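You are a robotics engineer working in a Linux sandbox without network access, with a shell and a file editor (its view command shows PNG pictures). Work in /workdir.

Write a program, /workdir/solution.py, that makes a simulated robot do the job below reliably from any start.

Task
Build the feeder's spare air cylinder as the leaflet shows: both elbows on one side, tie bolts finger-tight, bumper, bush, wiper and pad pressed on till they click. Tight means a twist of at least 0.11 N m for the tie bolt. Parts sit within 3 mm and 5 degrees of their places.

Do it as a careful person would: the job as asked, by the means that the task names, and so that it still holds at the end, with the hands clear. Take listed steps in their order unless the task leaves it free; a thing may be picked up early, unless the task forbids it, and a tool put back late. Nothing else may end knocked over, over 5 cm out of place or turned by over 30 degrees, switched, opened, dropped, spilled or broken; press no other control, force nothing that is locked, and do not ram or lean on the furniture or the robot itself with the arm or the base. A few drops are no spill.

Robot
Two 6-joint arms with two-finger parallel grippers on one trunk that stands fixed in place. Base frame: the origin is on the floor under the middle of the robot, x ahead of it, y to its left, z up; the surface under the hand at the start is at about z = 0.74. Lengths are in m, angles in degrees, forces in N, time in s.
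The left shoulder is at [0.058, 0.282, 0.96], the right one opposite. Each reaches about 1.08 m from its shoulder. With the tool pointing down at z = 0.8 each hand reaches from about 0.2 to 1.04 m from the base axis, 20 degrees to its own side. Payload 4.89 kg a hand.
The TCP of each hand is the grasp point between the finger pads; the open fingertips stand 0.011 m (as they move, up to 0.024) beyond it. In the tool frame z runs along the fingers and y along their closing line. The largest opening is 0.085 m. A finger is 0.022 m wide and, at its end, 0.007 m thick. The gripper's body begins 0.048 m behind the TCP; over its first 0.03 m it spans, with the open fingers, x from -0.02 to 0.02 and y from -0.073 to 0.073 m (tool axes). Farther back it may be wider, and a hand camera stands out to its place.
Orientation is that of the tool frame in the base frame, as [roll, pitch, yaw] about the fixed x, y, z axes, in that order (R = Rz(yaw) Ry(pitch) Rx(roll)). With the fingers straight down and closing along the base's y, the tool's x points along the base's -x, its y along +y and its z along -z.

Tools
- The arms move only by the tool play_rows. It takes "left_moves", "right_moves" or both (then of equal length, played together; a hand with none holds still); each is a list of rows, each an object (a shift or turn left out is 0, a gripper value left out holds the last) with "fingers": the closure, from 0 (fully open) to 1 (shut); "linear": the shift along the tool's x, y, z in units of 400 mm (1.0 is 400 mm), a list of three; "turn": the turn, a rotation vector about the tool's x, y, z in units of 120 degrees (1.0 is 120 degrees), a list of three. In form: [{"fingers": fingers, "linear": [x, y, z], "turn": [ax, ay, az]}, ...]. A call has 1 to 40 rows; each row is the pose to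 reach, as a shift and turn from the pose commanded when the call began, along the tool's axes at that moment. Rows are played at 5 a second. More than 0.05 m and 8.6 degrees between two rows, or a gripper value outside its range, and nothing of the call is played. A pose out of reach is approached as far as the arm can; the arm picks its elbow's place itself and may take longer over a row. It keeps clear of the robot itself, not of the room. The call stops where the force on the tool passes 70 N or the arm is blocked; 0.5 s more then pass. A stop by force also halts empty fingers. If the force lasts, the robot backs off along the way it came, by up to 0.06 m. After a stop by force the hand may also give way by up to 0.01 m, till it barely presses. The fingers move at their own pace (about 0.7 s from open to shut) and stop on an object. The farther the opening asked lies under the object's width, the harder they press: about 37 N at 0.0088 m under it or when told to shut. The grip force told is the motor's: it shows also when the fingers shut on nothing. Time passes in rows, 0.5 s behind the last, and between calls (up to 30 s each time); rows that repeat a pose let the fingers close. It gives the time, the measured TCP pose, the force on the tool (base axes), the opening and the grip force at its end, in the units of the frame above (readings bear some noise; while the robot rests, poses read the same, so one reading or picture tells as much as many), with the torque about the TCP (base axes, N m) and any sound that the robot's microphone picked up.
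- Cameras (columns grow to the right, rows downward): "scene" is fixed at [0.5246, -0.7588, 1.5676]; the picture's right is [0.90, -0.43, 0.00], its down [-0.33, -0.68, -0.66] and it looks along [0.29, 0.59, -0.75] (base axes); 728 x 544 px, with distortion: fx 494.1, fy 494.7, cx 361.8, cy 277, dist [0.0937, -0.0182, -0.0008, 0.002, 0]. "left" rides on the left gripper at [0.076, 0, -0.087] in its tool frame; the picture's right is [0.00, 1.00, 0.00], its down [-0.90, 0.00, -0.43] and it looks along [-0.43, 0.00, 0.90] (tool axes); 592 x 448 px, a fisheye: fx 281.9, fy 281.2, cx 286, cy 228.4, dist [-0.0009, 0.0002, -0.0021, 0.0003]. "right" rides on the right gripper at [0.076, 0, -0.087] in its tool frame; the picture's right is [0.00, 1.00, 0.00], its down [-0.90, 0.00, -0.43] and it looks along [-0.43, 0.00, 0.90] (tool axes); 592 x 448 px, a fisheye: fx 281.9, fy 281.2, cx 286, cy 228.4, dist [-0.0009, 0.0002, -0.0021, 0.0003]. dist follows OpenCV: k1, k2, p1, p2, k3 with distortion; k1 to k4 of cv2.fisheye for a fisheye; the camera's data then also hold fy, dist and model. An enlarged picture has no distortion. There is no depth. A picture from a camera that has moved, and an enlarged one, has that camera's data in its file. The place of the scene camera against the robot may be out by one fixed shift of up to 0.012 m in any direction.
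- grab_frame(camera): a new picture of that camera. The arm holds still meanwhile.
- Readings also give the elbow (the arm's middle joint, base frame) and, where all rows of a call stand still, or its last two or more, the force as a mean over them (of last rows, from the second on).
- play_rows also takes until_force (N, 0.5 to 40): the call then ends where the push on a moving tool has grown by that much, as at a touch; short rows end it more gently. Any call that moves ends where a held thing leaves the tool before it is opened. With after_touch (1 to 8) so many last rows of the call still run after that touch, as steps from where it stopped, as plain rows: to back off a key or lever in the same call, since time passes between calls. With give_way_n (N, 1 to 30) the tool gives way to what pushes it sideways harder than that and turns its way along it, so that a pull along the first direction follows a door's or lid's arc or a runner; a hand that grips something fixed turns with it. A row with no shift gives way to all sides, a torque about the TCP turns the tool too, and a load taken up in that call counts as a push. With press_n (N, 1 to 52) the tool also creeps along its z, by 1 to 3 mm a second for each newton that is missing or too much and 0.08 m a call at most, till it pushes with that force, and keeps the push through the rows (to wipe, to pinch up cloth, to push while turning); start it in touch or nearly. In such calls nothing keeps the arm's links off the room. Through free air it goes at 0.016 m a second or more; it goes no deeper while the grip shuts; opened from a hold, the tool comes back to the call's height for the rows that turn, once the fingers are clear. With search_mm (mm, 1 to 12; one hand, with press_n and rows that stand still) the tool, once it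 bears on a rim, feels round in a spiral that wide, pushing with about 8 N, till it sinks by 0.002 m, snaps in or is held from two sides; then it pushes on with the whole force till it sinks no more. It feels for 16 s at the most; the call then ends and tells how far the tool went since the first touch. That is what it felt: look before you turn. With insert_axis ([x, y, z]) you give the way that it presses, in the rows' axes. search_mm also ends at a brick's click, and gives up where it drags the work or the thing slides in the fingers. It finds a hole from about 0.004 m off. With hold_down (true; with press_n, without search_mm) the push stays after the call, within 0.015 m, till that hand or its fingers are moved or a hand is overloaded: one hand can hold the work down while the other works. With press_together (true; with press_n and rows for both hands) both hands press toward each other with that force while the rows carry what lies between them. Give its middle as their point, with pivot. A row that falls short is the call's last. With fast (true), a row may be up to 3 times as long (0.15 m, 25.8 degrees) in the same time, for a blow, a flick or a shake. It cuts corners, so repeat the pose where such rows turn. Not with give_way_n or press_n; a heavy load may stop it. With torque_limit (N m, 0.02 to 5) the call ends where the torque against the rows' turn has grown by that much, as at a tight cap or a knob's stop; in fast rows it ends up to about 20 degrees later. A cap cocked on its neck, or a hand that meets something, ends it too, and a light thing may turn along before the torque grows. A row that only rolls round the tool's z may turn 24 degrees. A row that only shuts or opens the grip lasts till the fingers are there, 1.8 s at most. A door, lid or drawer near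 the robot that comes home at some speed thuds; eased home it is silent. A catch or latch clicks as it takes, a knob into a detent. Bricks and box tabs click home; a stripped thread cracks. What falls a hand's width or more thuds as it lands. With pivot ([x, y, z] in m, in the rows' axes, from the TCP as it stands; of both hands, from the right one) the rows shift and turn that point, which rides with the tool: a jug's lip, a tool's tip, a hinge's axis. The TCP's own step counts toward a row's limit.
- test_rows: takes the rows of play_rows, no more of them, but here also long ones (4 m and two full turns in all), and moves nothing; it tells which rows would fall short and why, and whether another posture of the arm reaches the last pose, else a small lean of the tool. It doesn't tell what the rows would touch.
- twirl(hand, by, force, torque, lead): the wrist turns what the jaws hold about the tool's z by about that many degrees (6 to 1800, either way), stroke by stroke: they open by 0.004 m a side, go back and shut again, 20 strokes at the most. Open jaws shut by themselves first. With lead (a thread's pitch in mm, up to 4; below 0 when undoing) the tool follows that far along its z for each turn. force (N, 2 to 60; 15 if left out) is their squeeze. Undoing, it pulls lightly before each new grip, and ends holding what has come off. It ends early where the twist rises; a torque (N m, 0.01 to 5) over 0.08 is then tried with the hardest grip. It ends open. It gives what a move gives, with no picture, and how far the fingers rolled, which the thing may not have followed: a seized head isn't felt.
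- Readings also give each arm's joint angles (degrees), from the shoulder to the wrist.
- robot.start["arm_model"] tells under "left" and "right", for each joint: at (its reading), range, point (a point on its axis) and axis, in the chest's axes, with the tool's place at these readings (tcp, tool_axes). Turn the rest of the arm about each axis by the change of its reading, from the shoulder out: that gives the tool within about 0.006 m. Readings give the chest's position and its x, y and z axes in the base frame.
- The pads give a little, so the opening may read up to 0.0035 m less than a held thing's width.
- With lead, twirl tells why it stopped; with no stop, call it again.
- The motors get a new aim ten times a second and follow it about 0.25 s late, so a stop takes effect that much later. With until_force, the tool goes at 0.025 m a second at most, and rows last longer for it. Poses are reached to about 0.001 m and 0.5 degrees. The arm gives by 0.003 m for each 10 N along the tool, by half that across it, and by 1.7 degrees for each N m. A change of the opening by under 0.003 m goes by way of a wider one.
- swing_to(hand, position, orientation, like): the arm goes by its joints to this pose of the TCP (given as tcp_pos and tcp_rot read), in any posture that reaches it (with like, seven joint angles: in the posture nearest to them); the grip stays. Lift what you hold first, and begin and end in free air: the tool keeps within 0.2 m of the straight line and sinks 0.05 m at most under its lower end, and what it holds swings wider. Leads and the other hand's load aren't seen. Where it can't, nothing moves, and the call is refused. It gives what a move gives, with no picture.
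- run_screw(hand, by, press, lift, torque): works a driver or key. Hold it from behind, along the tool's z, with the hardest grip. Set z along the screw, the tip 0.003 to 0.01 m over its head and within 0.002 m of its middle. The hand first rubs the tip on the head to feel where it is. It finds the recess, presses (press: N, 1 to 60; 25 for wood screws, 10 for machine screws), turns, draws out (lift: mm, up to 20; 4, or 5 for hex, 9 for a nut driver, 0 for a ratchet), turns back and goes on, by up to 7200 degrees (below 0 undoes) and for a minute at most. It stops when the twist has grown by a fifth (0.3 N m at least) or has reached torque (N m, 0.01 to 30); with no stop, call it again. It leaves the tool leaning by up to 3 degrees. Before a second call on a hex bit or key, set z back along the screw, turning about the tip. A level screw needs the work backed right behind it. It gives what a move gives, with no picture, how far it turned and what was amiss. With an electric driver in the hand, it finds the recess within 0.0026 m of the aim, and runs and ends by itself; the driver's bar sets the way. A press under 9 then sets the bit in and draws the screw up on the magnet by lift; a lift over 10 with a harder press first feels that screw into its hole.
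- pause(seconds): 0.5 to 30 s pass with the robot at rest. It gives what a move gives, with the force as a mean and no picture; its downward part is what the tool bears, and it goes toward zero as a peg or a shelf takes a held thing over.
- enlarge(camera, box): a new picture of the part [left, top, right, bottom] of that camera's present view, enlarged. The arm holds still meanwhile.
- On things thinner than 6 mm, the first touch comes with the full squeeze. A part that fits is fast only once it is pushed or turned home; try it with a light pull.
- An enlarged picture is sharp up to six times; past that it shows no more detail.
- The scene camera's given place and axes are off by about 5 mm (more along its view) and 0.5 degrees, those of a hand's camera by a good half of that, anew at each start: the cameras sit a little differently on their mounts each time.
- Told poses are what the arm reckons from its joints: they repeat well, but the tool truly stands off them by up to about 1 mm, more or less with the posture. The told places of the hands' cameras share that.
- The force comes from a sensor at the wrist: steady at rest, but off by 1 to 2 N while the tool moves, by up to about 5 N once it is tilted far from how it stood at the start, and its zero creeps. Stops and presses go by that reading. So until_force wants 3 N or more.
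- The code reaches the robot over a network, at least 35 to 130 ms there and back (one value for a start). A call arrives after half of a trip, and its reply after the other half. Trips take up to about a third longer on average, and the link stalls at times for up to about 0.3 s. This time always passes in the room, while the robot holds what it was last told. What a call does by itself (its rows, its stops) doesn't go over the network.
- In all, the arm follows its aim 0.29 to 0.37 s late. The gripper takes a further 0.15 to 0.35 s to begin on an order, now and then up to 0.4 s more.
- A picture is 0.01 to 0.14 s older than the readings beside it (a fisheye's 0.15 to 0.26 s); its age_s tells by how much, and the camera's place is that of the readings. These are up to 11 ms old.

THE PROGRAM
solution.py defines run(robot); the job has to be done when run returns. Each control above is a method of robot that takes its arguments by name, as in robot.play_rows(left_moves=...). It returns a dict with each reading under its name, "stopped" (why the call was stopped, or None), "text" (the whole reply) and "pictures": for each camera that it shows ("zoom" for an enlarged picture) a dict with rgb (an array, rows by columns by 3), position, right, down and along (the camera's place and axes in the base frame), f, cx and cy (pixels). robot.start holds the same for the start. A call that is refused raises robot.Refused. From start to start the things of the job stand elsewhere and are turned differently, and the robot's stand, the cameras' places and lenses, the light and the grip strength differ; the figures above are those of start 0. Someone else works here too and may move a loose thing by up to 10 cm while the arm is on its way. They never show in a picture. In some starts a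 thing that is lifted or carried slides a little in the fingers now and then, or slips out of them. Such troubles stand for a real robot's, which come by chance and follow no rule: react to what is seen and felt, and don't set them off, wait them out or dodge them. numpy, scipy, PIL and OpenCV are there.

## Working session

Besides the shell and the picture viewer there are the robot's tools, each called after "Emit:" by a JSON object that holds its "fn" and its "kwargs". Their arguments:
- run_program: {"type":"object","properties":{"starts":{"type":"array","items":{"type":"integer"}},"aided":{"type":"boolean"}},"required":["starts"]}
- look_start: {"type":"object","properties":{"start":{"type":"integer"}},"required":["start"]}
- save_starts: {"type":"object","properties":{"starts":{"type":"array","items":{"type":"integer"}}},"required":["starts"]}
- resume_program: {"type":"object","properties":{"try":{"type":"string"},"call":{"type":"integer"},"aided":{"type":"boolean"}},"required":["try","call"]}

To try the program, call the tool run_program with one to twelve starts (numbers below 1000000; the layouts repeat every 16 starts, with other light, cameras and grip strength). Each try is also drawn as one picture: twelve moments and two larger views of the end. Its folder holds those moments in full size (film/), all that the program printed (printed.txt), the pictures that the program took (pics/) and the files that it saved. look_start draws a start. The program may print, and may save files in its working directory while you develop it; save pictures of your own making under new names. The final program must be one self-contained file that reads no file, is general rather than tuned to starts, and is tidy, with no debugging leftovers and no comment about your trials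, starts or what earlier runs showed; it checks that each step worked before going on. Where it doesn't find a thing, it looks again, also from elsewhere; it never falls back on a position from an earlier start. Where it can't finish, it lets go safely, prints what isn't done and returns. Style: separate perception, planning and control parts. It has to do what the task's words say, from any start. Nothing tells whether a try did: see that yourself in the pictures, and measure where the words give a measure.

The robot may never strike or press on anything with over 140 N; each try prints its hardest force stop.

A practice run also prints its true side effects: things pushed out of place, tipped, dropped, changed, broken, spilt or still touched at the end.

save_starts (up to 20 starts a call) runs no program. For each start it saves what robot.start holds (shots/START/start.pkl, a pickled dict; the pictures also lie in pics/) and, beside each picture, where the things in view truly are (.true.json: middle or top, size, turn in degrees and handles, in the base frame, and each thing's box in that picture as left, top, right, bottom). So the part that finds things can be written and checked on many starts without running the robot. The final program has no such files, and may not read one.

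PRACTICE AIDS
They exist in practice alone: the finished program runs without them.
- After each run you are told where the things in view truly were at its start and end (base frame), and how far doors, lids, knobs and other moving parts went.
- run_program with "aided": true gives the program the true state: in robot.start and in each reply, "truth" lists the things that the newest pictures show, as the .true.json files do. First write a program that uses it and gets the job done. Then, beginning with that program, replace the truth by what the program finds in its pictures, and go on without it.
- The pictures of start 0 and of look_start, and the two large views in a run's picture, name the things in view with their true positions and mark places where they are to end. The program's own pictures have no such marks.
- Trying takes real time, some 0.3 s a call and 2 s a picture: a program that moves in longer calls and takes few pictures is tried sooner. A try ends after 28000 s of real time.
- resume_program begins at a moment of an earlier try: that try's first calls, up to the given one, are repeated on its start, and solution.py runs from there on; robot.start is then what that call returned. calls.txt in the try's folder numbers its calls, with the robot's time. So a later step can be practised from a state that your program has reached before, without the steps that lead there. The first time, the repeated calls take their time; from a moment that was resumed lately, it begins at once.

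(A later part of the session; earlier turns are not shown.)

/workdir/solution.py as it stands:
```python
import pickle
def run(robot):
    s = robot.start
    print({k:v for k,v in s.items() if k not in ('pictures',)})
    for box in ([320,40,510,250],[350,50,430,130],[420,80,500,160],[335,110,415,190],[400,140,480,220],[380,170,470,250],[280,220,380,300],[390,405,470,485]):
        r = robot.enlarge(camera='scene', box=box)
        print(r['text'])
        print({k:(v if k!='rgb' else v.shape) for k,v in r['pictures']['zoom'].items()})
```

View /workdir/pics/lay0.png

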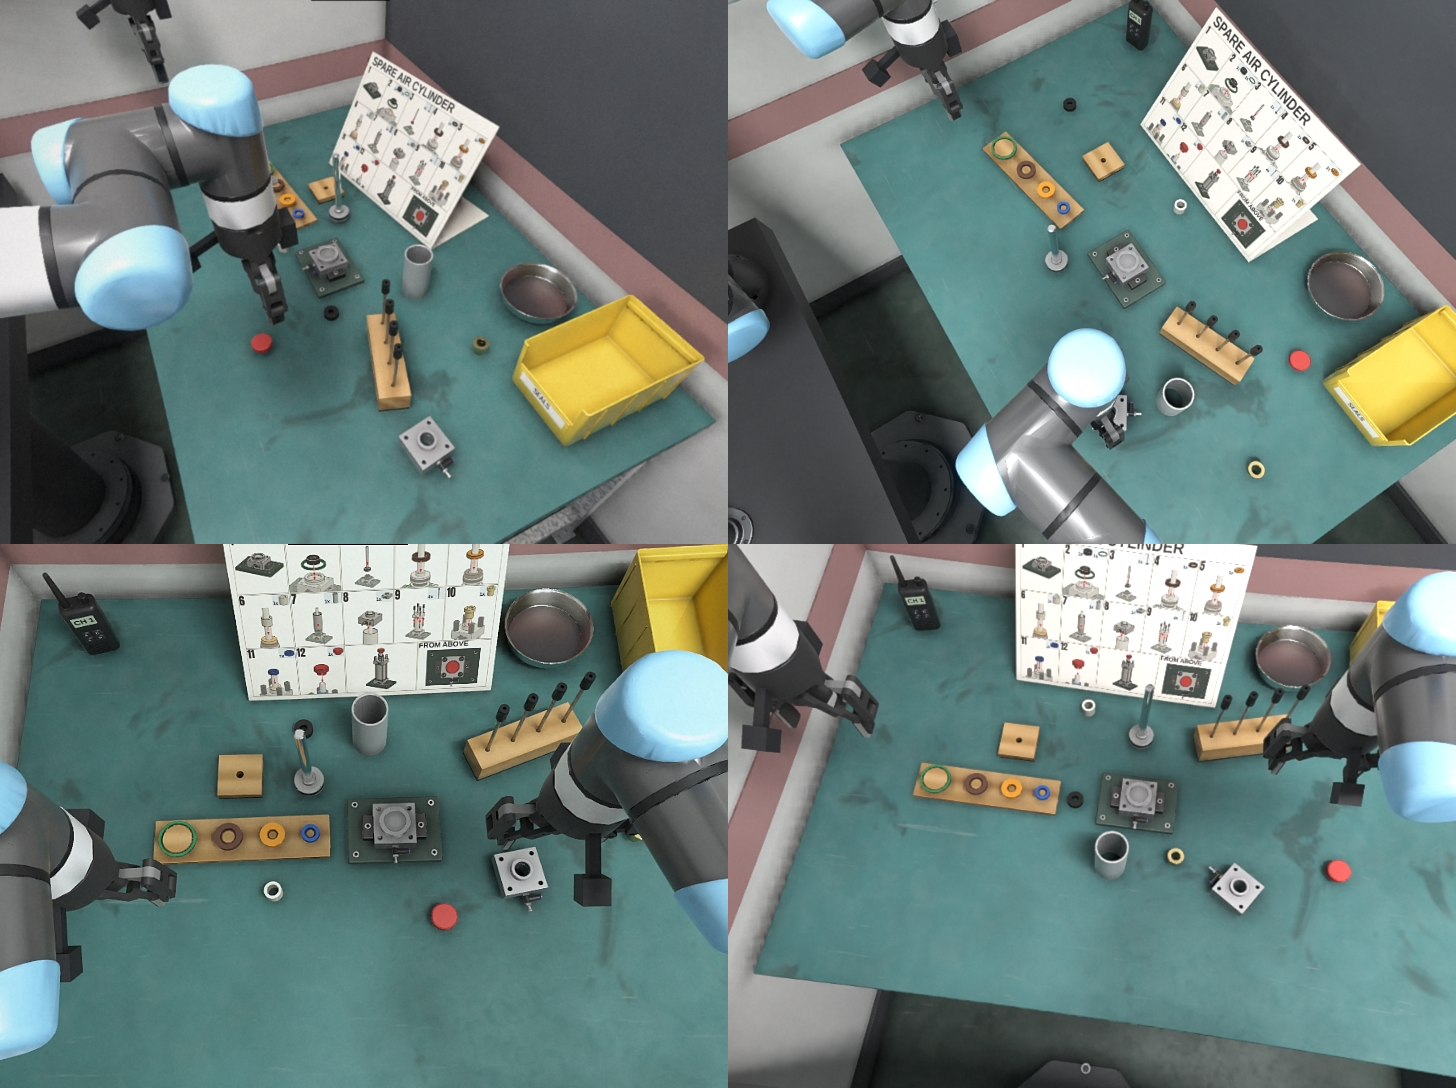

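View /workdir/pics/lay1.png

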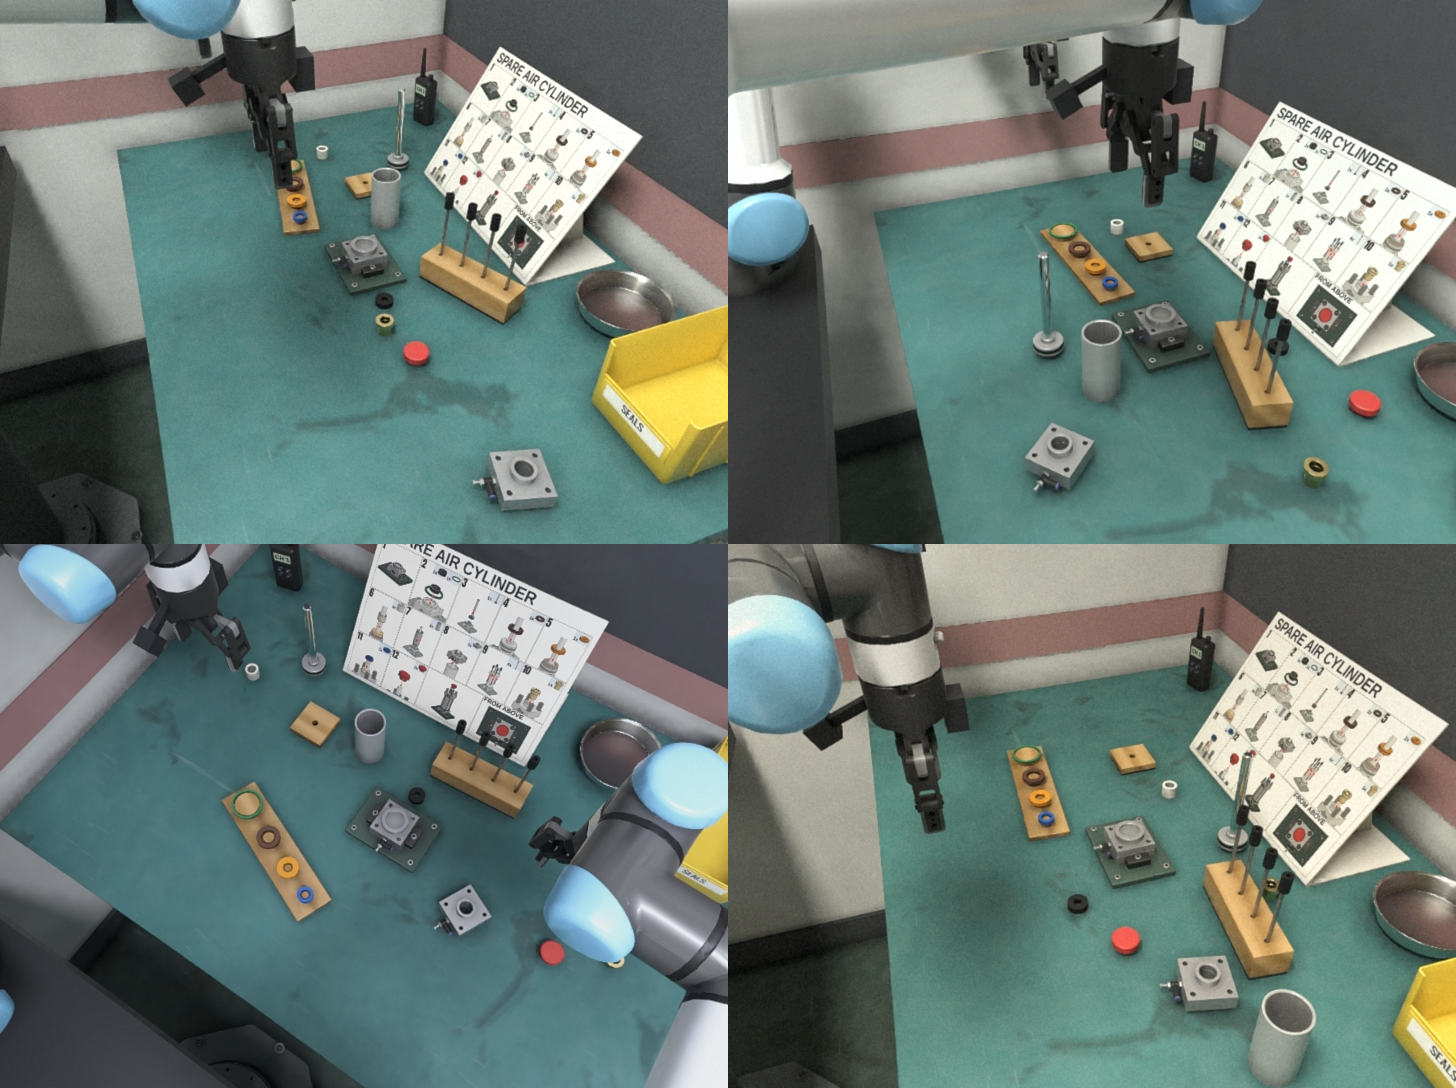

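View /workdir/pics/lay2.png

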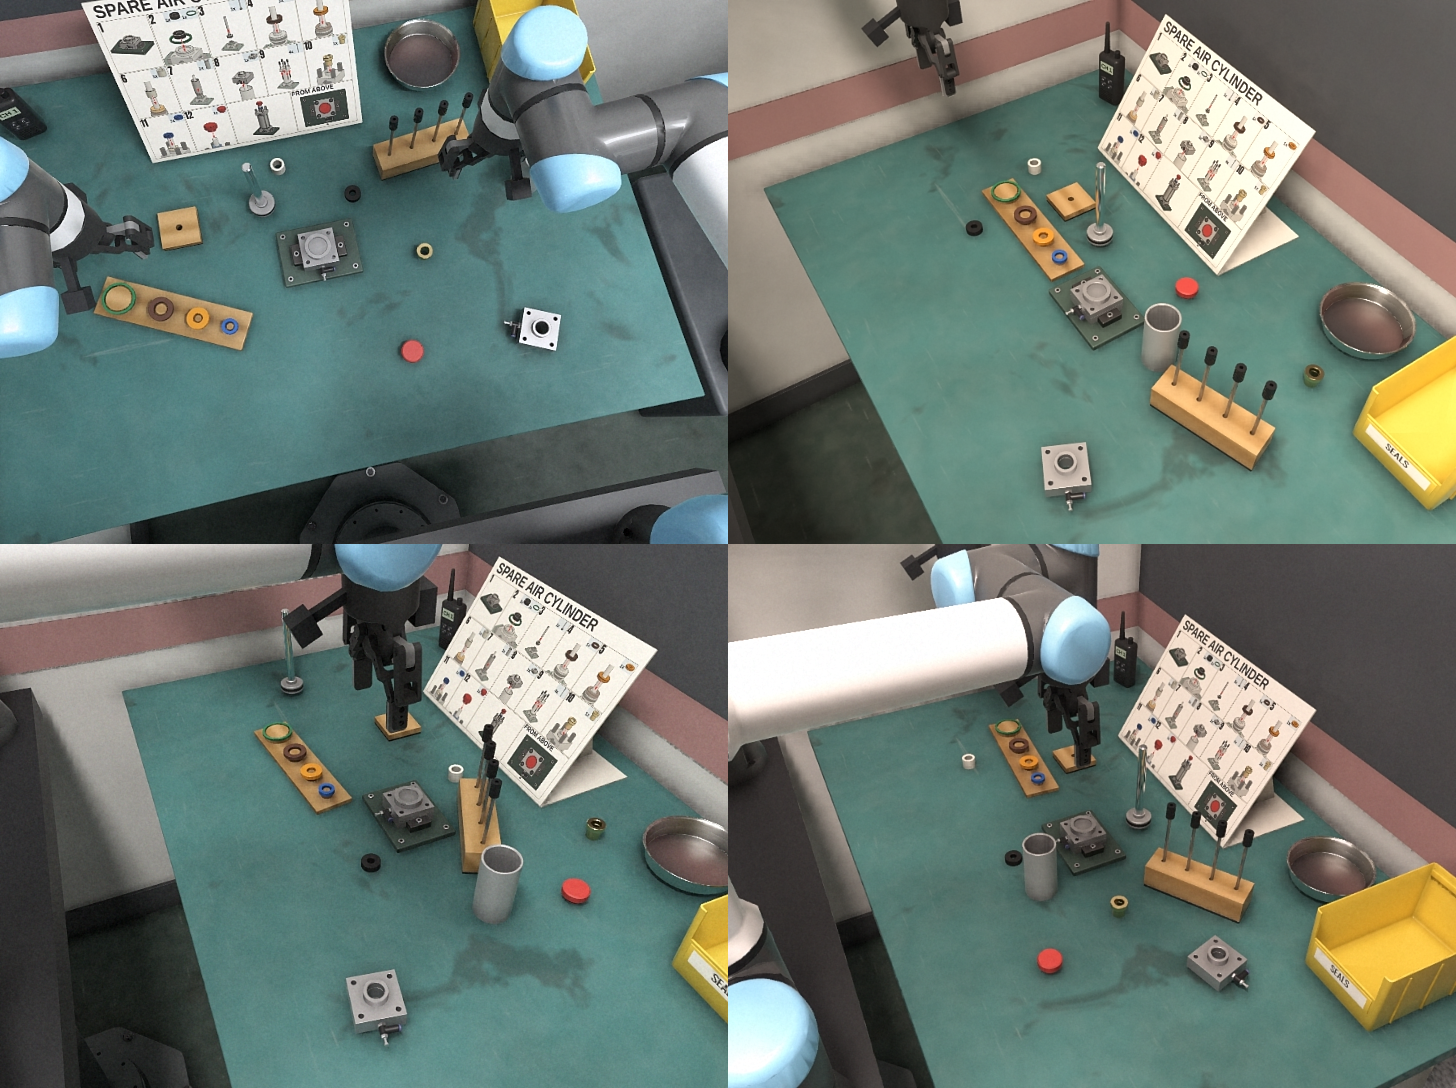

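View /workdir/pics/lay3.png

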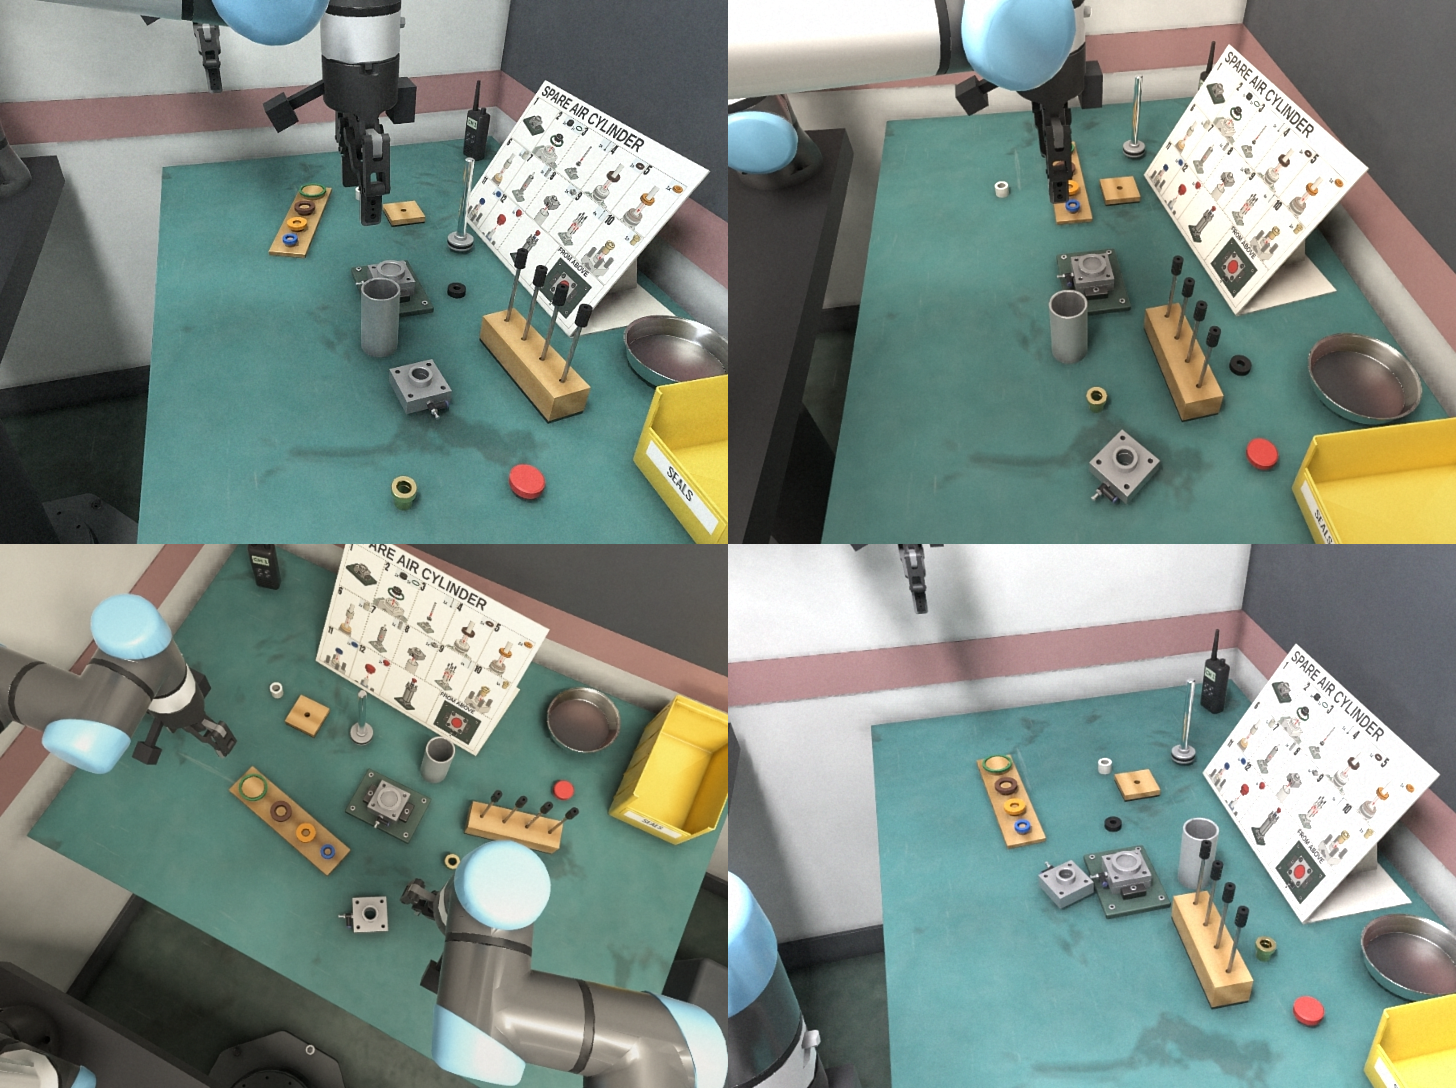

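```bash
cd /workdir && python3 - <<'EOF'
import json,glob
seen={}
for f in glob.glob('shots/*/pics/*.true.json'):
    for t in json.load(open(f))['things']:
        seen.setdefault(t['name'],set()).add((tuple(t['size']),tuple(t['foot_top_z']),t['tilt'],tuple(sorted(k for k in t if k not in ('name','centre','size','yaw','tilt','foot_top_z','box')))))
for k,v in seen.items(): print(k,v)
import pickle
for s in (0,1,2):
    st=pickle.load(open(f'shots/{s}/start.pkl','rb'))
    for c,p in st['pictures'].items(): print(s,c,{k:v for k,v in p.items() if k in('f','cx','cy','fy','dist','model')})
EOF
```

```text
green seal {((0.058, 0.058, 0.005), (0.758, 0.763), 0, ())}
black cushion {((0.031, 0.031, 0.012), (0.74, 0.752), 0, ())}
piston rod {((0.049, 0.049, 0.187), (0.74, 0.927), 0, ())}
brown sensing ring {((0.042, 0.042, 0.008), (0.758, 0.766), 0, ())}
white stop tube {((0.026, 0.026, 0.022), (0.74, 0.762), 0, ())}
barrel {((0.056, 0.056, 0.11), (0.74, 0.85), 0, ())}
front cap {((0.066, 0.095, 0.042), (0.74, 0.782), 0, ())}
orange bumper {((0.039, 0.039, 0.008), (0.758, 0.766), 0, ())}
flanged bush {((0.029, 0.029, 0.029), (0.74, 0.769), 0, ())}
blue wiper {((0.028, 0.028, 0.008), (0.758, 0.766), 0, ())}
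red pusher pad {((0.04, 0.04, 0.022), (0.74, 0.762), 0, ())}
tie bolt {((0.015, 0.015, 0.17), (0.746, 0.916), 2, ())}
bolt holder {((0.18, 0.056, 0.05), (0.74, 0.79), 0, ())}
peg board {((0.28, 0.072, 0.022), (0.74, 0.762), 0, ())}
piston stand {((0.072, 0.072, 0.016), (0.74, 0.756), 0, ())}
0 scene {'f': 494.1, 'cx': 361.8, 'cy': 277.0, 'fy': 494.7, 'dist': array([ 0.0937, -0.0182, -0.0008,  0.002 ,  0.    ]), 'model': 'radial'}
0 right {'f': 281.9, 'cx': 286.0, 'cy': 228.4, 'fy': 281.2, 'dist': array([-0.0009,  0.0002, -0.0021,  0.0003]), 'model': 'fisheye'}
0 left {'f': 281.9, 'cx': 286.0, 'cy': 228.4, 'fy': 281.2, 'dist': array([-0.0009,  0.0002, -0.0021,  0.0003]), 'model': 'fisheye'}
1 scene {'f': 537.7, 'cx': 361.8, 'cy': 277.0, 'fy': 538.4, 'dist': array([ 0.0937, -0.0182, -0.0008,  0.002 ,  0.    ]), 'model': 'radial'}
1 right {'f': 281.9, 'cx': 286.0, 'cy': 228.4, 'fy': 281.2, 'dist': array([-0.0009,  0.0002, -0.0021,  0.0003]), 'model': 'fisheye'}
1 left {'f': 281.9, 'cx': 286.0, 'cy': 228.4, 'fy': 281.2, 'dist': array([-0.0009,  0.0002, -0.0021,  0.0003]), 'model': 'fisheye'}
2 scene {'f': 643.7, 'cx': 361.8, 'cy': 277.0, 'fy': 644.5, 'dist': array([ 0.0937, -0.0182, -0.0008,  0.002 ,  0.    ]), 'model': 'radial'}
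2 right {'f': 281.9, 'cx': 286.0, 'cy': 228.4, 'fy': 281.2, 'dist': array([-0.0009,  0.0002, -0.0021,  0.0003]), 'model': 'fisheye'}
2 left {'f': 281.9, 'cx': 286.0, 'cy': 228.4, 'fy': 281.2, 'dist': array([-0.0009,  0.0002, -0.0021,  0.0003]), 'model': 'fisheye'}
```

```bash
cd /workdir && cat > dev/base.py <<'EOF'
import pickle, numpy as np, cv2
from scipy.spatial.transform import Rotation as Rot
np.set_printoptions(precision=4, suppress=True, linewidth=200)
DOWN = np.diag([-1., 1., -1.])
def rz(a): return Rot.from_euler('z', a, degrees=True).as_matrix()
def ry(a): return Rot.from_euler('y', a, degrees=True).as_matrix()
def ori(yaw=0., tilt=0.):
    # tilt>0: fingers point forward (along yaw) and down, camera below
    return rz(yaw) @ ry(-tilt) @ DOWN
CAMP = np.array([0.076, 0, -0.087]); CAMA = np.array([-0.43, 0, 0.903])
class Bot:
    def __init__(s, robot):
        s.r = robot; s.last = dict(robot.start); s.log = []
    def call(s, name, **k):
        r = getattr(s.r, name)(**k)
        s.last.update(r)
        return r
    def pose(s, h):
        return np.array(s.last[h+'_tcp_pos']), Rot.from_euler('xyz', s.last[h+'_tcp_rot'], degrees=True).as_matrix()
    def move(s, h, p=None, R=None, fingers=None, step=0.045, astep=8., tail=0, **k):
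        p0, R0 = s.pose(h)
        p = p0 if p is None else np.array(p, float); R = R0 if R is None else R
        d = R0.T @ (p-p0); w = Rot.from_matrix(R0.T @ R).as_rotvec(degrees=True)
        n = int(max(1, np.ceil(np.linalg.norm(d)/step), np.ceil(np.linalg.norm(w)/astep)))
        if n+tail > 40:
            s.move(h, (p+p0)/2, R0 @ Rot.from_rotvec(w/2, degrees=True).as_matrix(), fingers, step, astep, **k)
            return s.move(h, p, R, fingers, step, astep, tail, **k)
        rows = [dict(linear=list(d*i/n/0.4), turn=list(w*i/n/120)) for i in list(range(1, n+1))+[n]*tail]
        if fingers is not None:
            for r in rows: r['fingers'] = fingers
        r = s.call('play_rows', **{h+'_moves': rows}, **k)
        return r
    def grip(s, h, w):
        return s.call('play_rows', **{h+'_moves': [dict(fingers=float(np.clip(1-w/0.085, 0, 1)))]})
    def st(s, h, tag=''):
        l = s.last
        print(tag, 't', l['t'], l[h+'_tcp_pos'], l[h+'_tcp_rot'], 'F', l[h+'_force'], 'T', l[h+'_torque'], 'o', l[h+'_opening'], l[h+'_finger_force'], l.get('stopped'), [x for x in l['text'].split('\n') if not x.startswith(('left_', 'right_', 'chest', 't:'))])
    def aim(s, h, pt, dist, yaw=0, tilt=0):
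        R = ori(yaw, tilt)
        return s.move(h, np.array(pt) - R @ (CAMP + CAMA*dist), R)
    def zoom(s, cam, c=(286, 228), z=3, tag=''):
        w, hh = (364, 272) if cam == 'scene' else (296, 224)
        r = s.call('enlarge', camera=cam, box=[int(c[0]-w/z), int(c[1]-hh/z), int(c[0]+w/z), int(c[1]+hh/z)])
        return s.keep(r['pictures']['zoom'], cam, tag, r)
    def frame(s, cam, tag=''):
        r = s.call('grab_frame', camera=cam)
        return s.keep(r['pictures'][cam], cam, tag, r)
    def keep(s, pic, cam, tag, r):
        d = dict(pic, cam=cam, tag=tag, left=s.pose('left'), right_pose=s.pose('right'), truth=r.get('truth'))
        s.log.append(d); return d
    def save(s):
        pickle.dump(s.log, open('log.pkl', 'wb'))
EOF
python3 - <<'EOF'
import json,numpy as np
c=json.load(open('/workdir/runs/002_start0/pics/007_zoom.json'))
def bp(u,v,z):
    d=np.array(c['along'])+np.array(c['right'])*(u-c['cx'])/c['f']+np.array(c['down'])*(v-c['cy'])/c['f']
    p=np.array(c['position']); return p+d*(z-p[2])/d[2]
print(bp(348,223,0.785), bp(290,520,0.75),bp(597,405,0.75))
EOF
cat > dev/e1.py <<'EOF'
def run(robot):
    b = Bot(robot)
    F = [0.78, -0.05, 0.78]
    r = b.aim('right', F, 0.25, 0, 0); print(r['text']); print(r.keys(), r['pictures'].keys())
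    r = b.frame('right'); print(b.last['text'])
    b.zoom('right', z=3)
    for yaw, tilt in ((0,-25),(90,-10),(160,-10),(-90,-10),(0,25)):
        b.aim('right', F, 0.30, yaw, tilt); b.st('right'); print(b.last['right_joint angles'])
        b.zoom('right', z=4, tag='fix')
    b.move('right', [0.55,-0.35,1.05], ori(0))
    for pt in ([0.752,0.35,0.76],[0.76,0.27,0.762],[0.767,0.201,0.762],[0.773,0.141,0.762],[0.706,0.064,0.751],[0.866,0.105,0.76]):
        b.aim('left', pt, 0.22 if pt[0]<0.8 else 0.3, 0, 35); b.st('left')
        b.zoom('left', z=5, tag='side')
    b.move('left', [0.55,0.3,1.05], ori(0))
    b.save()
EOF
cat dev/base.py dev/e1.py > solution.py
```

```text
[ 0.78616396 -0.04252982  0.785     ] [ 0.73070454 -0.12169889  0.75      ] [ 0.83811749 -0.12047008  0.75      ]
```

Emit:
{"fn": "run_program", "kwargs": {"starts": [0], "aided": true}}

```text
start 0: the program ran to its end; ended at 26 s after 27 calls; force stops 0; side effects: none; picture: runs/003_start0/film.png
truly, at the start (base frame, m): green seal middle [0.752, 0.35, 0.76], turned -84.0 degrees; black cushion middle [0.728, -0.164, 0.746], turned -51.0 degrees; piston rod middle [0.866, 0.105, 0.833], turned -145.0 degrees; brown sensing ring middle [0.76, 0.27, 0.762], turned -84.0 degrees; white stop tube middle [0.706, 0.064, 0.751], turned -139.0 degrees; barrel middle [0.92, -0.18, 0.795], turned 167.0 degrees; front cap middle [0.76, -0.509, 0.761], turned 7.0 degrees; orange bumper middle [0.767, 0.201, 0.762], turned -84.0 degrees; flanged bush middle [0.953, -0.372, 0.754], turned -175.0 degrees; blue wiper middle [0.773, 0.141, 0.762], turned -84.0 degrees; red pusher pad middle [0.573, -0.178, 0.751], turned -144.0 degrees; tie bolt middle [0.797, -0.264, 0.831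], turned -109.0 degrees; tie bolt middle [0.782, -0.306, 0.831], turned -109.0 degrees; tie bolt middle [0.767, -0.349, 0.831], turned -109.0 degrees; tie bolt middle [0.753, -0.391, 0.831], turned -109.0 degrees; bolt holder middle [0.774, -0.325, 0.765], turned -109.0 degrees
truly, at the end (base frame, m): green seal middle [0.752, 0.35, 0.76], turned -84.0 degrees; black cushion middle [0.728, -0.164, 0.746], turned -51.0 degrees; piston rod middle [0.866, 0.105, 0.833], turned -145.0 degrees; brown sensing ring middle [0.76, 0.27, 0.762], turned -84.0 degrees; white stop tube middle [0.706, 0.064, 0.751], turned -139.0 degrees; barrel middle [0.92, -0.18, 0.795], turned 167.0 degrees; front cap middle [0.76, -0.509, 0.761], turned 7.0 degrees; orange bumper middle [0.767, 0.201, 0.762], turned -84.0 degrees; flanged bush middle [0.953, -0.372, 0.754], turned -175.0 degrees; blue wiper middle [0.773, 0.141, 0.762], turned -84.0 degrees; red pusher pad middle [0.573, -0.178, 0.751], turned -144.0 degrees; tie bolt middle [0.797, -0.264, 0.831], turned -109.0 degrees; tie bolt middle [0.782, -0.306, 0.831], turned -109.0 degrees; tie bolt middle [0.767, -0.349, 0.831], turned -109.0 degrees; tie bolt middle [0.753, -0.391, 0.831], turned -109.0 degrees; bolt holder middle [0.774, -0.325, 0.765], turned -109.0 degrees
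row 3: joint 3 at its end (1 is at the shoulder); short by 0.005 m and 2.0 degrees)', "right joints allow a turn about the tool's z of: [160.0, -190.0]"]
[16.0, 70.0, 0.0, 4.2, 57.8, 85.2, 15.3]
 t 7.6 [0.7795, -0.0699, 0.9712] [179.9, -9.9, -89.8] F [-0.2, 0.2, 0.2] T [-0.02, -0.03, -0.01] o 0.0852 0.0 None ["right joints allow a turn about the tool's z of: [240.0, -100.0]"]
[19.1, 48.4, 0.0, 45.5, 90.5, 99.3, -70.7]
 t 10.3 [0.7989, -0.0564, 0.9699] [179.8, -10.0, -20.2] F [-0.1, -0.6, 0.4] T [0.07, -0.02, 0.0] o 0.0852 0.2 None ["right joints allow a turn about the tool's z of: [310.0, -30.0]"]
[18.8, 44.8, 0.0, 55.1, 107.5, 96.5, -141.5]
 t 12.2 [0.7932, -0.0481, 0.9701] [179.9, -10.3, 13.1] F [0.0, -0.5, 0.6] T [0.06, 0.0, 0.01] o 0.0852 0.0 None ['right hand out of reach, approached as far as the arm can: row 5 (row 5: joint 6 at its end (1 is at the shoulder); short by 0.001 m and 6.0 degrees)', "right joints allow a turn about the tool's z of: [350.0, 0.0]"]
[17.8, 42.5, 0.0, 59.7, 112.5, 90.9, -175.4]
 t 13.3 [0.7923, -0.0472, 0.9699] [179.5, -10.0, 13.2] F [0.1, 0.1, 1.1] T [-0.01, 0.01, 0.0] o 0.0852 0.1 None ['right hand out of reach, approached as far as the arm can: row 1 (row 1: joint 6 at its end (1 is at the shoulder); short by 0.006 m and 8.0 degrees)', "right joints allow a turn about the tool's z of: [350.0, 0.0]"]
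[18.0, 42.7, 0.0, 59.3, 111.9, 91.3, -175.3]
 t 16.6 [0.6728, 0.3501, 0.8416] [179.9, 34.8, 179.7] F [-1.6, 1.4, 3.0] T [-0.12, 0.06, -0.08] o 0.0852 0.0 None ["left joints allow a turn about the tool's z of: [160.0, -180.0]"]
 t 17.9 [0.6806, 0.2697, 0.842] [-179.8, 35.2, -179.4] F [-1.7, 1.5, 3.1] T [-0.15, 0.11, -0.1] o 0.0852 0.0 None ["left joints allow a turn about the tool's z of: [170.0, -170.0]"]
 t 19.2 [0.6879, 0.2009, 0.8429] [-179.7, 35.2, -179.9] F [-2.3, 1.6, 2.1] T [-0.13, -0.07, -0.11] o 0.0852 0.0 None ["left joints allow a turn about the tool's z of: [180.0, -160.0]"]
 t 20.7 [0.6936, 0.141, 0.8426] [179.4, 34.9, 179.6] F [-2.0, 1.5, 2.5] T [-0.14, -0.01, -0.09] o 0.0852 0.0 None ["left joints allow a turn about the tool's z of: [180.0, -160.0]"]
 t 22.2 [0.6264, 0.0646, 0.8318] [-179.9, 34.8, 180.0] F [-1.8, 1.5, 2.5] T [-0.13, 0.02, -0.11] o 0.0852 0.0 None ["left joints allow a turn about the tool's z of: [190.0, -150.0]"]
 t 23.7 [0.7172, 0.1043, 0.8807] [-179.7, 35.1, -179.9] F [-2.2, 1.5, 2.3] T [-0.12, -0.07, -0.1] o 0.0852 0.1 None ["left joints allow a turn about the tool's z of: [190.0, -160.0]"]
```

```bash
cd /workdir && head -c 3000 runs/003_start0/printed.txt; ls runs/003_start0 runs/003_start0/pics | tr '\n' ' '; cat > dev/mont.py <<'EOF'
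import sys,cv2,numpy as np
out=sys.argv[1]; cols=int(sys.argv[2]); w=int(sys.argv[3]); fs=sys.argv[4:]
ims=[]
for f in fs:
    i=cv2.imread(f); i=cv2.resize(i,(w,w*3//4),interpolation=cv2.INTER_AREA); cv2.putText(i,f.split('/')[-1][:-4],(3,14),0,0.45,(0,255,255),1); ims.append(i)
while len(ims)%cols: ims.append(ims[0]*0)
cv2.imwrite(out,np.vstack([np.hstack(ims[i:i+cols]) for i in range(0,len(ims),cols)]))
EOF
python3 dev/mont.py pics/m.png 3 592 $(ls runs/003_start0/pics/*zoom.png | tail -6)
```

```text
t: 2.5
left_tcp_pos: [0.5729, 0.279, 1.1058]
left_tcp_rot: [180.0, 0.0, 180.0]
left_force: [-0.3, 0.1, 0.0]
left_torque: [-0.02, -0.04, -0.01]
left_opening: 0.0852
left_finger_force: 0.2
left_joint angles: [0.7, 3.3, 0.0, 92.1, 95.4, 90.0, 0.7]
left_elbow: [0.0841, 0.413, 1.3841]
right_tcp_pos: [0.7482, -0.0497, 0.9181]
right_tcp_rot: [-179.9, -0.1, 179.9]
right_force: [0.1, 0.2, 0.1]
right_torque: [0.0, 0.01, 0.0]
right_opening: 0.0852
right_finger_force: 0.1
right_joint angles: [18.4, 43.6, 0.0, 62.2, 105.7, 90.1, 18.5]
right_elbow: [0.336, -0.3211, 1.268]
right joints allow a turn about the tool's z of: [150.0, -190.0]
chest position: [0.0, -0.0001, 0.96]
chest axes: [[1.0, 0.0002, 0.0], [-0.0002, 1.0, 0.0], [0.0, 0.0, 1.0]]
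dict_keys(['stopped', 'text', 't', 'left_tcp_pos', 'left_tcp_rot', 'left_force', 'left_torque', 'left_opening', 'left_finger_force', 'left_joint angles', 'left_elbow', 'right_tcp_pos', 'right_tcp_rot', 'right_force', 'right_torque', 'right_opening', 'right_finger_force', 'right_joint angles', 'right_elbow', "right joints allow a turn about the tool's z of", 'chest position', 'chest axes', 'truth', 'pictures']) dict_keys([])
taken
 t 4.3 [0.791, -0.0508, 0.9531] [179.9, -17.0, 180.0] F [-0.4, -0.1, -0.7] T [0.02, -0.03, -0.01] o 0.0852 0.0 None ['right hand out of reach, approached as far as the arm can: row 3 (row 3: joint 3 at its end (1 is at the shoulder); short by 0.005 m and 2.0 degrees)', "right joints allow a turn about the tool's z of: [160.0, -190.0]"]
[16.0, 70.0, 0.0, 4.2, 57.8, 85.2, 15.3]
 t 7.6 [0.7795, -0.0699, 0.9712] [179.9, -9.9, -89.8] F [-0.2, 0.2, 0.2] T [-0.02, -0.03, -0.01] o 0.0852 0.0 None ["right joints allow a turn about the tool's z of: [240.0, -100.0]"]
[19.1, 48.4, 0.0, 45.5, 90.5, 99.3, -70.7]
 t 10.3 [0.7989, -0.0564, 0.9699] [179.8, -10.0, -20.2] F [-0.1, -0.6, 0.4] T [0.07, -0.02, 0.0] o 0.0852 0.2 None ["right joints allow a turn about the tool's z of: [310.0, -30.0]"]
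[18.8, 44.8, 0.0, 55.1, 107.5, 96.5, -141.5]
 t 12.2 [0.7932, -0.0481, 0.9701] [179.9, -10.3, 13.1] F [0.0, -0.5, 0.6] T [0.06, 0.0, 0.01] o 0.0852 0.0 None ['right hand out of reach, approached as far as the arm can: row 5 (row 5: joint 6 at its end (1 is at the shoulder); short by 0.001 m and 6.0 degrees)', "right joints allow a turn about the tool's z of: [350.0, 0.0]"]
[17.8, 42.5, 0.0, 59.7, 112.5, 90.9, -175.4]
 t 13.3 [0.7923, -0.0472, 0.9699] [179.5, -10.0, 13.2] F [0.1, 0.1, 1.1] T [-0.01, 0.01, 0.0] o 0.0852 0.1 None ['right hand out of reach, approached as far as the arm can: row 1 (row 1: joint 6 at its end (1 is at the shoulder); short by 0.006 m and 8.0 degrees)', "right joints allow a turn about the tool's z of: [350.0, 0.0]"]
[18.0, 42.7, 0.0, 59.3, 111.9, 91.3, -175.3]
 t 16.6 [0.6728, 0.3501, 0.8416] [179.9, 34.8, 179.7] F [-1.6, 1.4, 3.0] T [-0.12, 0.06, -0.08] o 0.0852 0.0 None ["left joints allow a turn about the tool's z of: [160.0, -180.0]"]
 t 17.9 [0.6806, 0.2697, 0.842] [-179.8, 35.2, -179.4] F [-1runs/003_start0: calls.txt film film.png log.pkl pics printed.txt solution.py  runs/003_start0/pics: 000_left.json 000_left.png 000_right.json 000_right.png 000_scene.json 000_scene.png 002_right.json 002_right.png 003_zoom.json 003_zoom.png 005_zoom.json 005_zoom.png 008_zoom.json 008_zoom.png 010_zoom.json 010_zoom.png 012_zoom.json 012_zoom.png 015_zoom.json 015_zoom.png 018_zoom.json 018_zoom.png 020_zoom.json 020_zoom.png 023_zoom.json 023_zoom.png 025_zoom.json 025_zoom.png 027_zoom.json 027_zoom.png 029_zoom.json 029_zoom.png 
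```

View /workdir/pics/m.png

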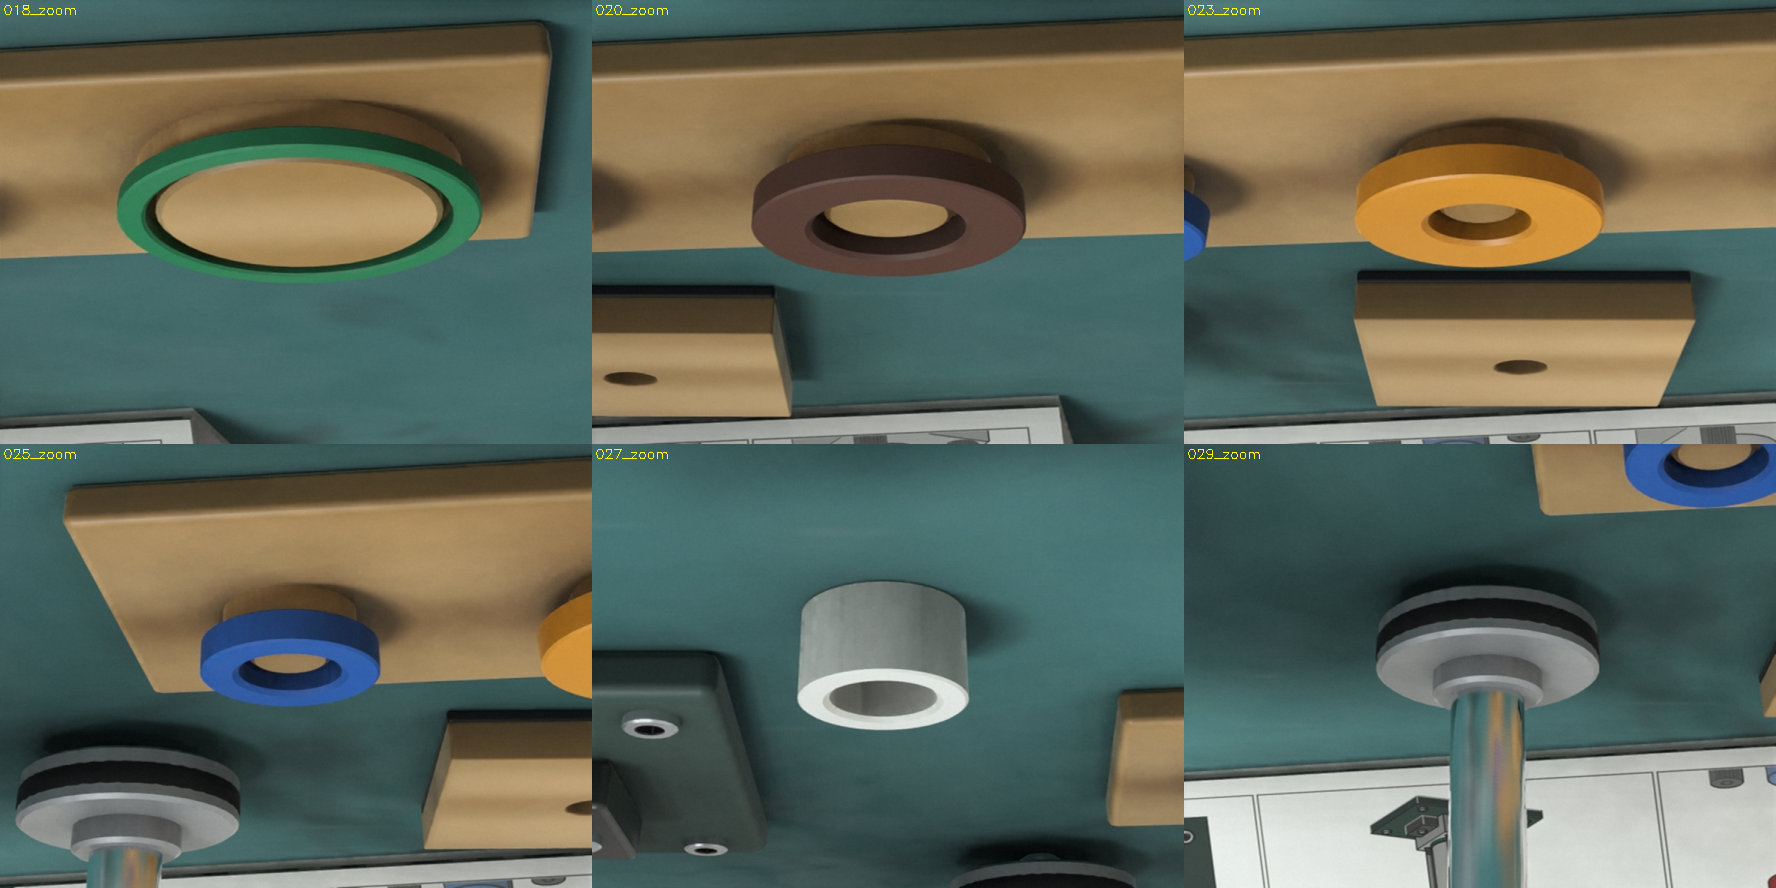

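```bash
cd /workdir && cat > dev/e2.py <<'EOF'
def run(robot):
    b = Bot(robot)
    G = np.array([0.55,-0.15,1.0])
    b.move('right', G, ori(0)); b.move('right', G, ori(0))
    b.aim('left', G+[0,0,0.08], 0.5, -90, 64.5); b.st('left'); print(b.last['left_joint angles'])
    b.zoom('left', z=3, tag='gside')
    b.zoom('left', z=1.5, tag='gside')
    b.move('right', G, ori(90)); b.move('right', G, ori(90))
    b.aim('left', G+[0,0,0.04], 0.5, -90, 64.5)
    for w in (0.085,0.06,0.04,0.025,0.015,0.0):
        b.grip('right', w); b.st('right', w)
        b.zoom('left', z=4.5, tag='gfront')
    b.grip('right', 0.085)
    b.move('left', [0.55,0.3,1.05], ori(0))
    for pt,d,tilt in (([0.786,-0.043,0.775],0.25,30),([0.728,-0.164,0.746],0.22,30),([0.573,-0.178,0.751],0.22,40),([0.76,-0.509,0.761],0.25,40)):
        b.aim('right', pt, d, 0, tilt); b.st('right')
        b.zoom('right', z=4.5, tag='side')
    b.move('right', [0.6,-0.45,1.0], ori(0,20))
    b.aim('right', [0.775,-0.33,0.88], 0.3, 0, 30); b.zoom('right', z=3, tag='bolts')
    b.aim('right', [0.92,-0.18,0.85], 0.25, 0, 0); b.zoom('right', z=4, tag='barrel')
    b.move('right', [0.7,-0.5,1.0], ori(0,20))
    b.aim('right', [0.953,-0.372,0.754], 0.25, 45, 20); b.st('right'); b.zoom('right', z=6, tag='bush')
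    b.move('right', [0.6,-0.45,1.05], ori(0,0))
    b.aim('left', [0.866,0.105,0.755], 0.33, 0, 50); b.st('left'); b.zoom('left', z=6, tag='piston')
    b.aim('left', [0.866,0.105,0.90], 0.25, 0, 50); b.st('left'); b.zoom('left', z=5, tag='rodtop')
    b.move('left', [0.55,0.3,1.05], ori(0))
    b.save()
EOF
cat dev/base.py dev/e2.py > solution.py
```

```text
(no output)
```

Emit:
{"fn": "run_program", "kwargs": {"starts": [0], "aided": true}}

```text
start 0: the program ran to its end; ended at 58 s after 44 calls; force stops 0; side effects: none; picture: runs/004_start0/film.png
truly, at the start (base frame, m): green seal middle [0.752, 0.35, 0.76], turned -84.0 degrees; black cushion middle [0.728, -0.164, 0.746], turned -51.0 degrees; piston rod middle [0.866, 0.105, 0.833], turned -145.0 degrees; brown sensing ring middle [0.76, 0.27, 0.762], turned -84.0 degrees; white stop tube middle [0.706, 0.064, 0.751], turned -139.0 degrees; barrel middle [0.92, -0.18, 0.795], turned 167.0 degrees; front cap middle [0.76, -0.509, 0.761], turned 7.0 degrees; orange bumper middle [0.767, 0.201, 0.762], turned -84.0 degrees; flanged bush middle [0.953, -0.372, 0.754], turned -175.0 degrees; blue wiper middle [0.773, 0.141, 0.762], turned -84.0 degrees; red pusher pad middle [0.573, -0.178, 0.751], turned -144.0 degrees; tie bolt middle [0.797, -0.264, 0.831], turned -109.0 degrees; tie bolt middle [0.782, -0.306, 0.831], turned -109.0 degrees; tie bolt middle [0.767, -0.349, 0.831], turned -109.0 degrees; tie bolt middle [0.753, -0.391, 0.831], turned -109.0 degrees; bolt holder middle [0.774, -0.325, 0.765], turned -109.0 degrees
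truly, at the end (base frame, m): green seal middle [0.752, 0.35, 0.76], turned -84.0 degrees; black cushion middle [0.728, -0.164, 0.746], turned -51.0 degrees; piston rod middle [0.866, 0.105, 0.833], turned -145.0 degrees; brown sensing ring middle [0.76, 0.27, 0.762], turned -84.0 degrees; white stop tube middle [0.706, 0.064, 0.751], turned -139.0 degrees; barrel middle [0.92, -0.18, 0.795], turned 167.0 degrees; front cap middle [0.76, -0.509, 0.761], turned 7.0 degrees; orange bumper middle [0.767, 0.201, 0.762], turned -84.0 degrees; flanged bush middle [0.953, -0.372, 0.754], turned -175.0 degrees; blue wiper middle [0.773, 0.141, 0.762], turned -84.0 degrees; red pusher pad middle [0.573, -0.178, 0.751], turned -144.0 degrees; tie bolt middle [0.797, -0.264, 0.831], turned -109.0 degrees; tie bolt middle [0.782, -0.306, 0.831], turned -109.0 degrees; tie bolt middle [0.767, -0.349, 0.831], turned -109.0 degrees; tie bolt middle [0.753, -0.391, 0.831], turned -109.0 degrees; bolt holder middle [0.774, -0.325, 0.765], turned -109.0 degrees
n about the tool's z of: [250.0, -100.0]", 'stops so far: 2']
0.06 t 14.8 [0.5502, -0.1501, 1.0] [-179.7, -0.2, -90.3] F [-0.1, -0.1, 0.6] T [0.02, -0.02, -0.01] o 0.0605 0.1 None ["right joints allow a turn about the tool's z of: [250.0, -100.0]", 'stops so far: 2']
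0.04 t 16.5 [0.5502, -0.1501, 1.0] [-179.7, -0.2, -90.3] F [0.1, 0.0, 0.5] T [0.0, 0.01, -0.01] o 0.0404 0.0 None ["right joints allow a turn about the tool's z of: [250.0, -100.0]", 'stops so far: 2']
0.025 t 18.2 [0.5502, -0.1501, 1.0] [-179.7, -0.2, -90.3] F [-0.3, -0.3, 0.3] T [0.04, -0.04, 0.0] o 0.0252 0.0 None ["right joints allow a turn about the tool's z of: [250.0, -100.0]", 'stops so far: 2']
0.015 t 19.7 [0.5502, -0.1501, 1.0] [-179.7, -0.2, -90.3] F [-0.1, -0.2, 0.3] T [0.03, -0.02, -0.01] o 0.0152 0.0 None ["right joints allow a turn about the tool's z of: [250.0, -100.0]", 'stops so far: 2']
0.0 t 21.2 [0.5502, -0.1501, 1.0] [-179.7, -0.2, -90.3] F [0.0, -0.1, 0.1] T [0.01, 0.01, -0.01] o 0.0 27.9 None ["right joints allow a turn about the tool's z of: [250.0, -100.0]", 'stops so far: 2']
 t 29.7 [0.6892, -0.0425, 0.8798] [179.8, 30.0, 179.7] F [-0.2, 0.0, 1.3] T [-0.03, 0.03, 0.03] o 0.0852 0.1 None ["right joints allow a turn about the tool's z of: [150.0, -190.0]", 'stops so far: 2']
 t 31.2 [0.6566, -0.1646, 0.8341] [-179.9, 30.1, -179.8] F [0.3, 0.1, 1.4] T [-0.04, 0.12, -0.02] o 0.0852 0.2 None ["right joints allow a turn about the tool's z of: [160.0, -180.0]", 'stops so far: 2']
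 t 32.9 [0.4872, -0.1782, 0.8245] [-180.0, 39.9, -179.8] F [0.7, 1.0, 1.5] T [-0.11, 0.2, -0.06] o 0.0852 0.0 None ["right joints allow a turn about the tool's z of: [160.0, -190.0]", 'stops so far: 2']
 t 35.6 [0.6449, -0.5096, 0.847] [-180.0, 40.1, 179.9] F [0.4, 1.1, 1.6] T [-0.12, 0.15, -0.1] o 0.0852 0.0 None ["right joints allow a turn about the tool's z of: [190.0, -150.0]", 'stops so far: 2']
 t 48.6 [0.8971, -0.4272, 0.874] [179.8, 19.8, -135.1] F [-0.5, -0.1, 1.4] T [-0.01, -0.03, -0.03] o 0.0852 0.0 None ["right joints allow a turn about the tool's z of: [230.0, -110.0]", 'stops so far: 2']
 t 53.3 [0.6623, 0.1055, 0.8399] [179.8, 49.8, 179.8] F [-2.3, 2.7, 3.8] T [-0.17, 0.2, -0.25] o 0.0852 0.1 None ["left joints allow a turn about the tool's z of: [190.0, -160.0]", 'stops so far: 2']
 t 55.2 [0.7387, 0.1051, 0.9654] [-179.7, 50.2, -179.7] F [-2.3, 2.1, 3.5] T [-0.14, 0.2, -0.18] o 0.0852 0.0 None ["left joints allow a turn about the tool's z of: [180.0, -160.0]", 'stops so far: 2']
```

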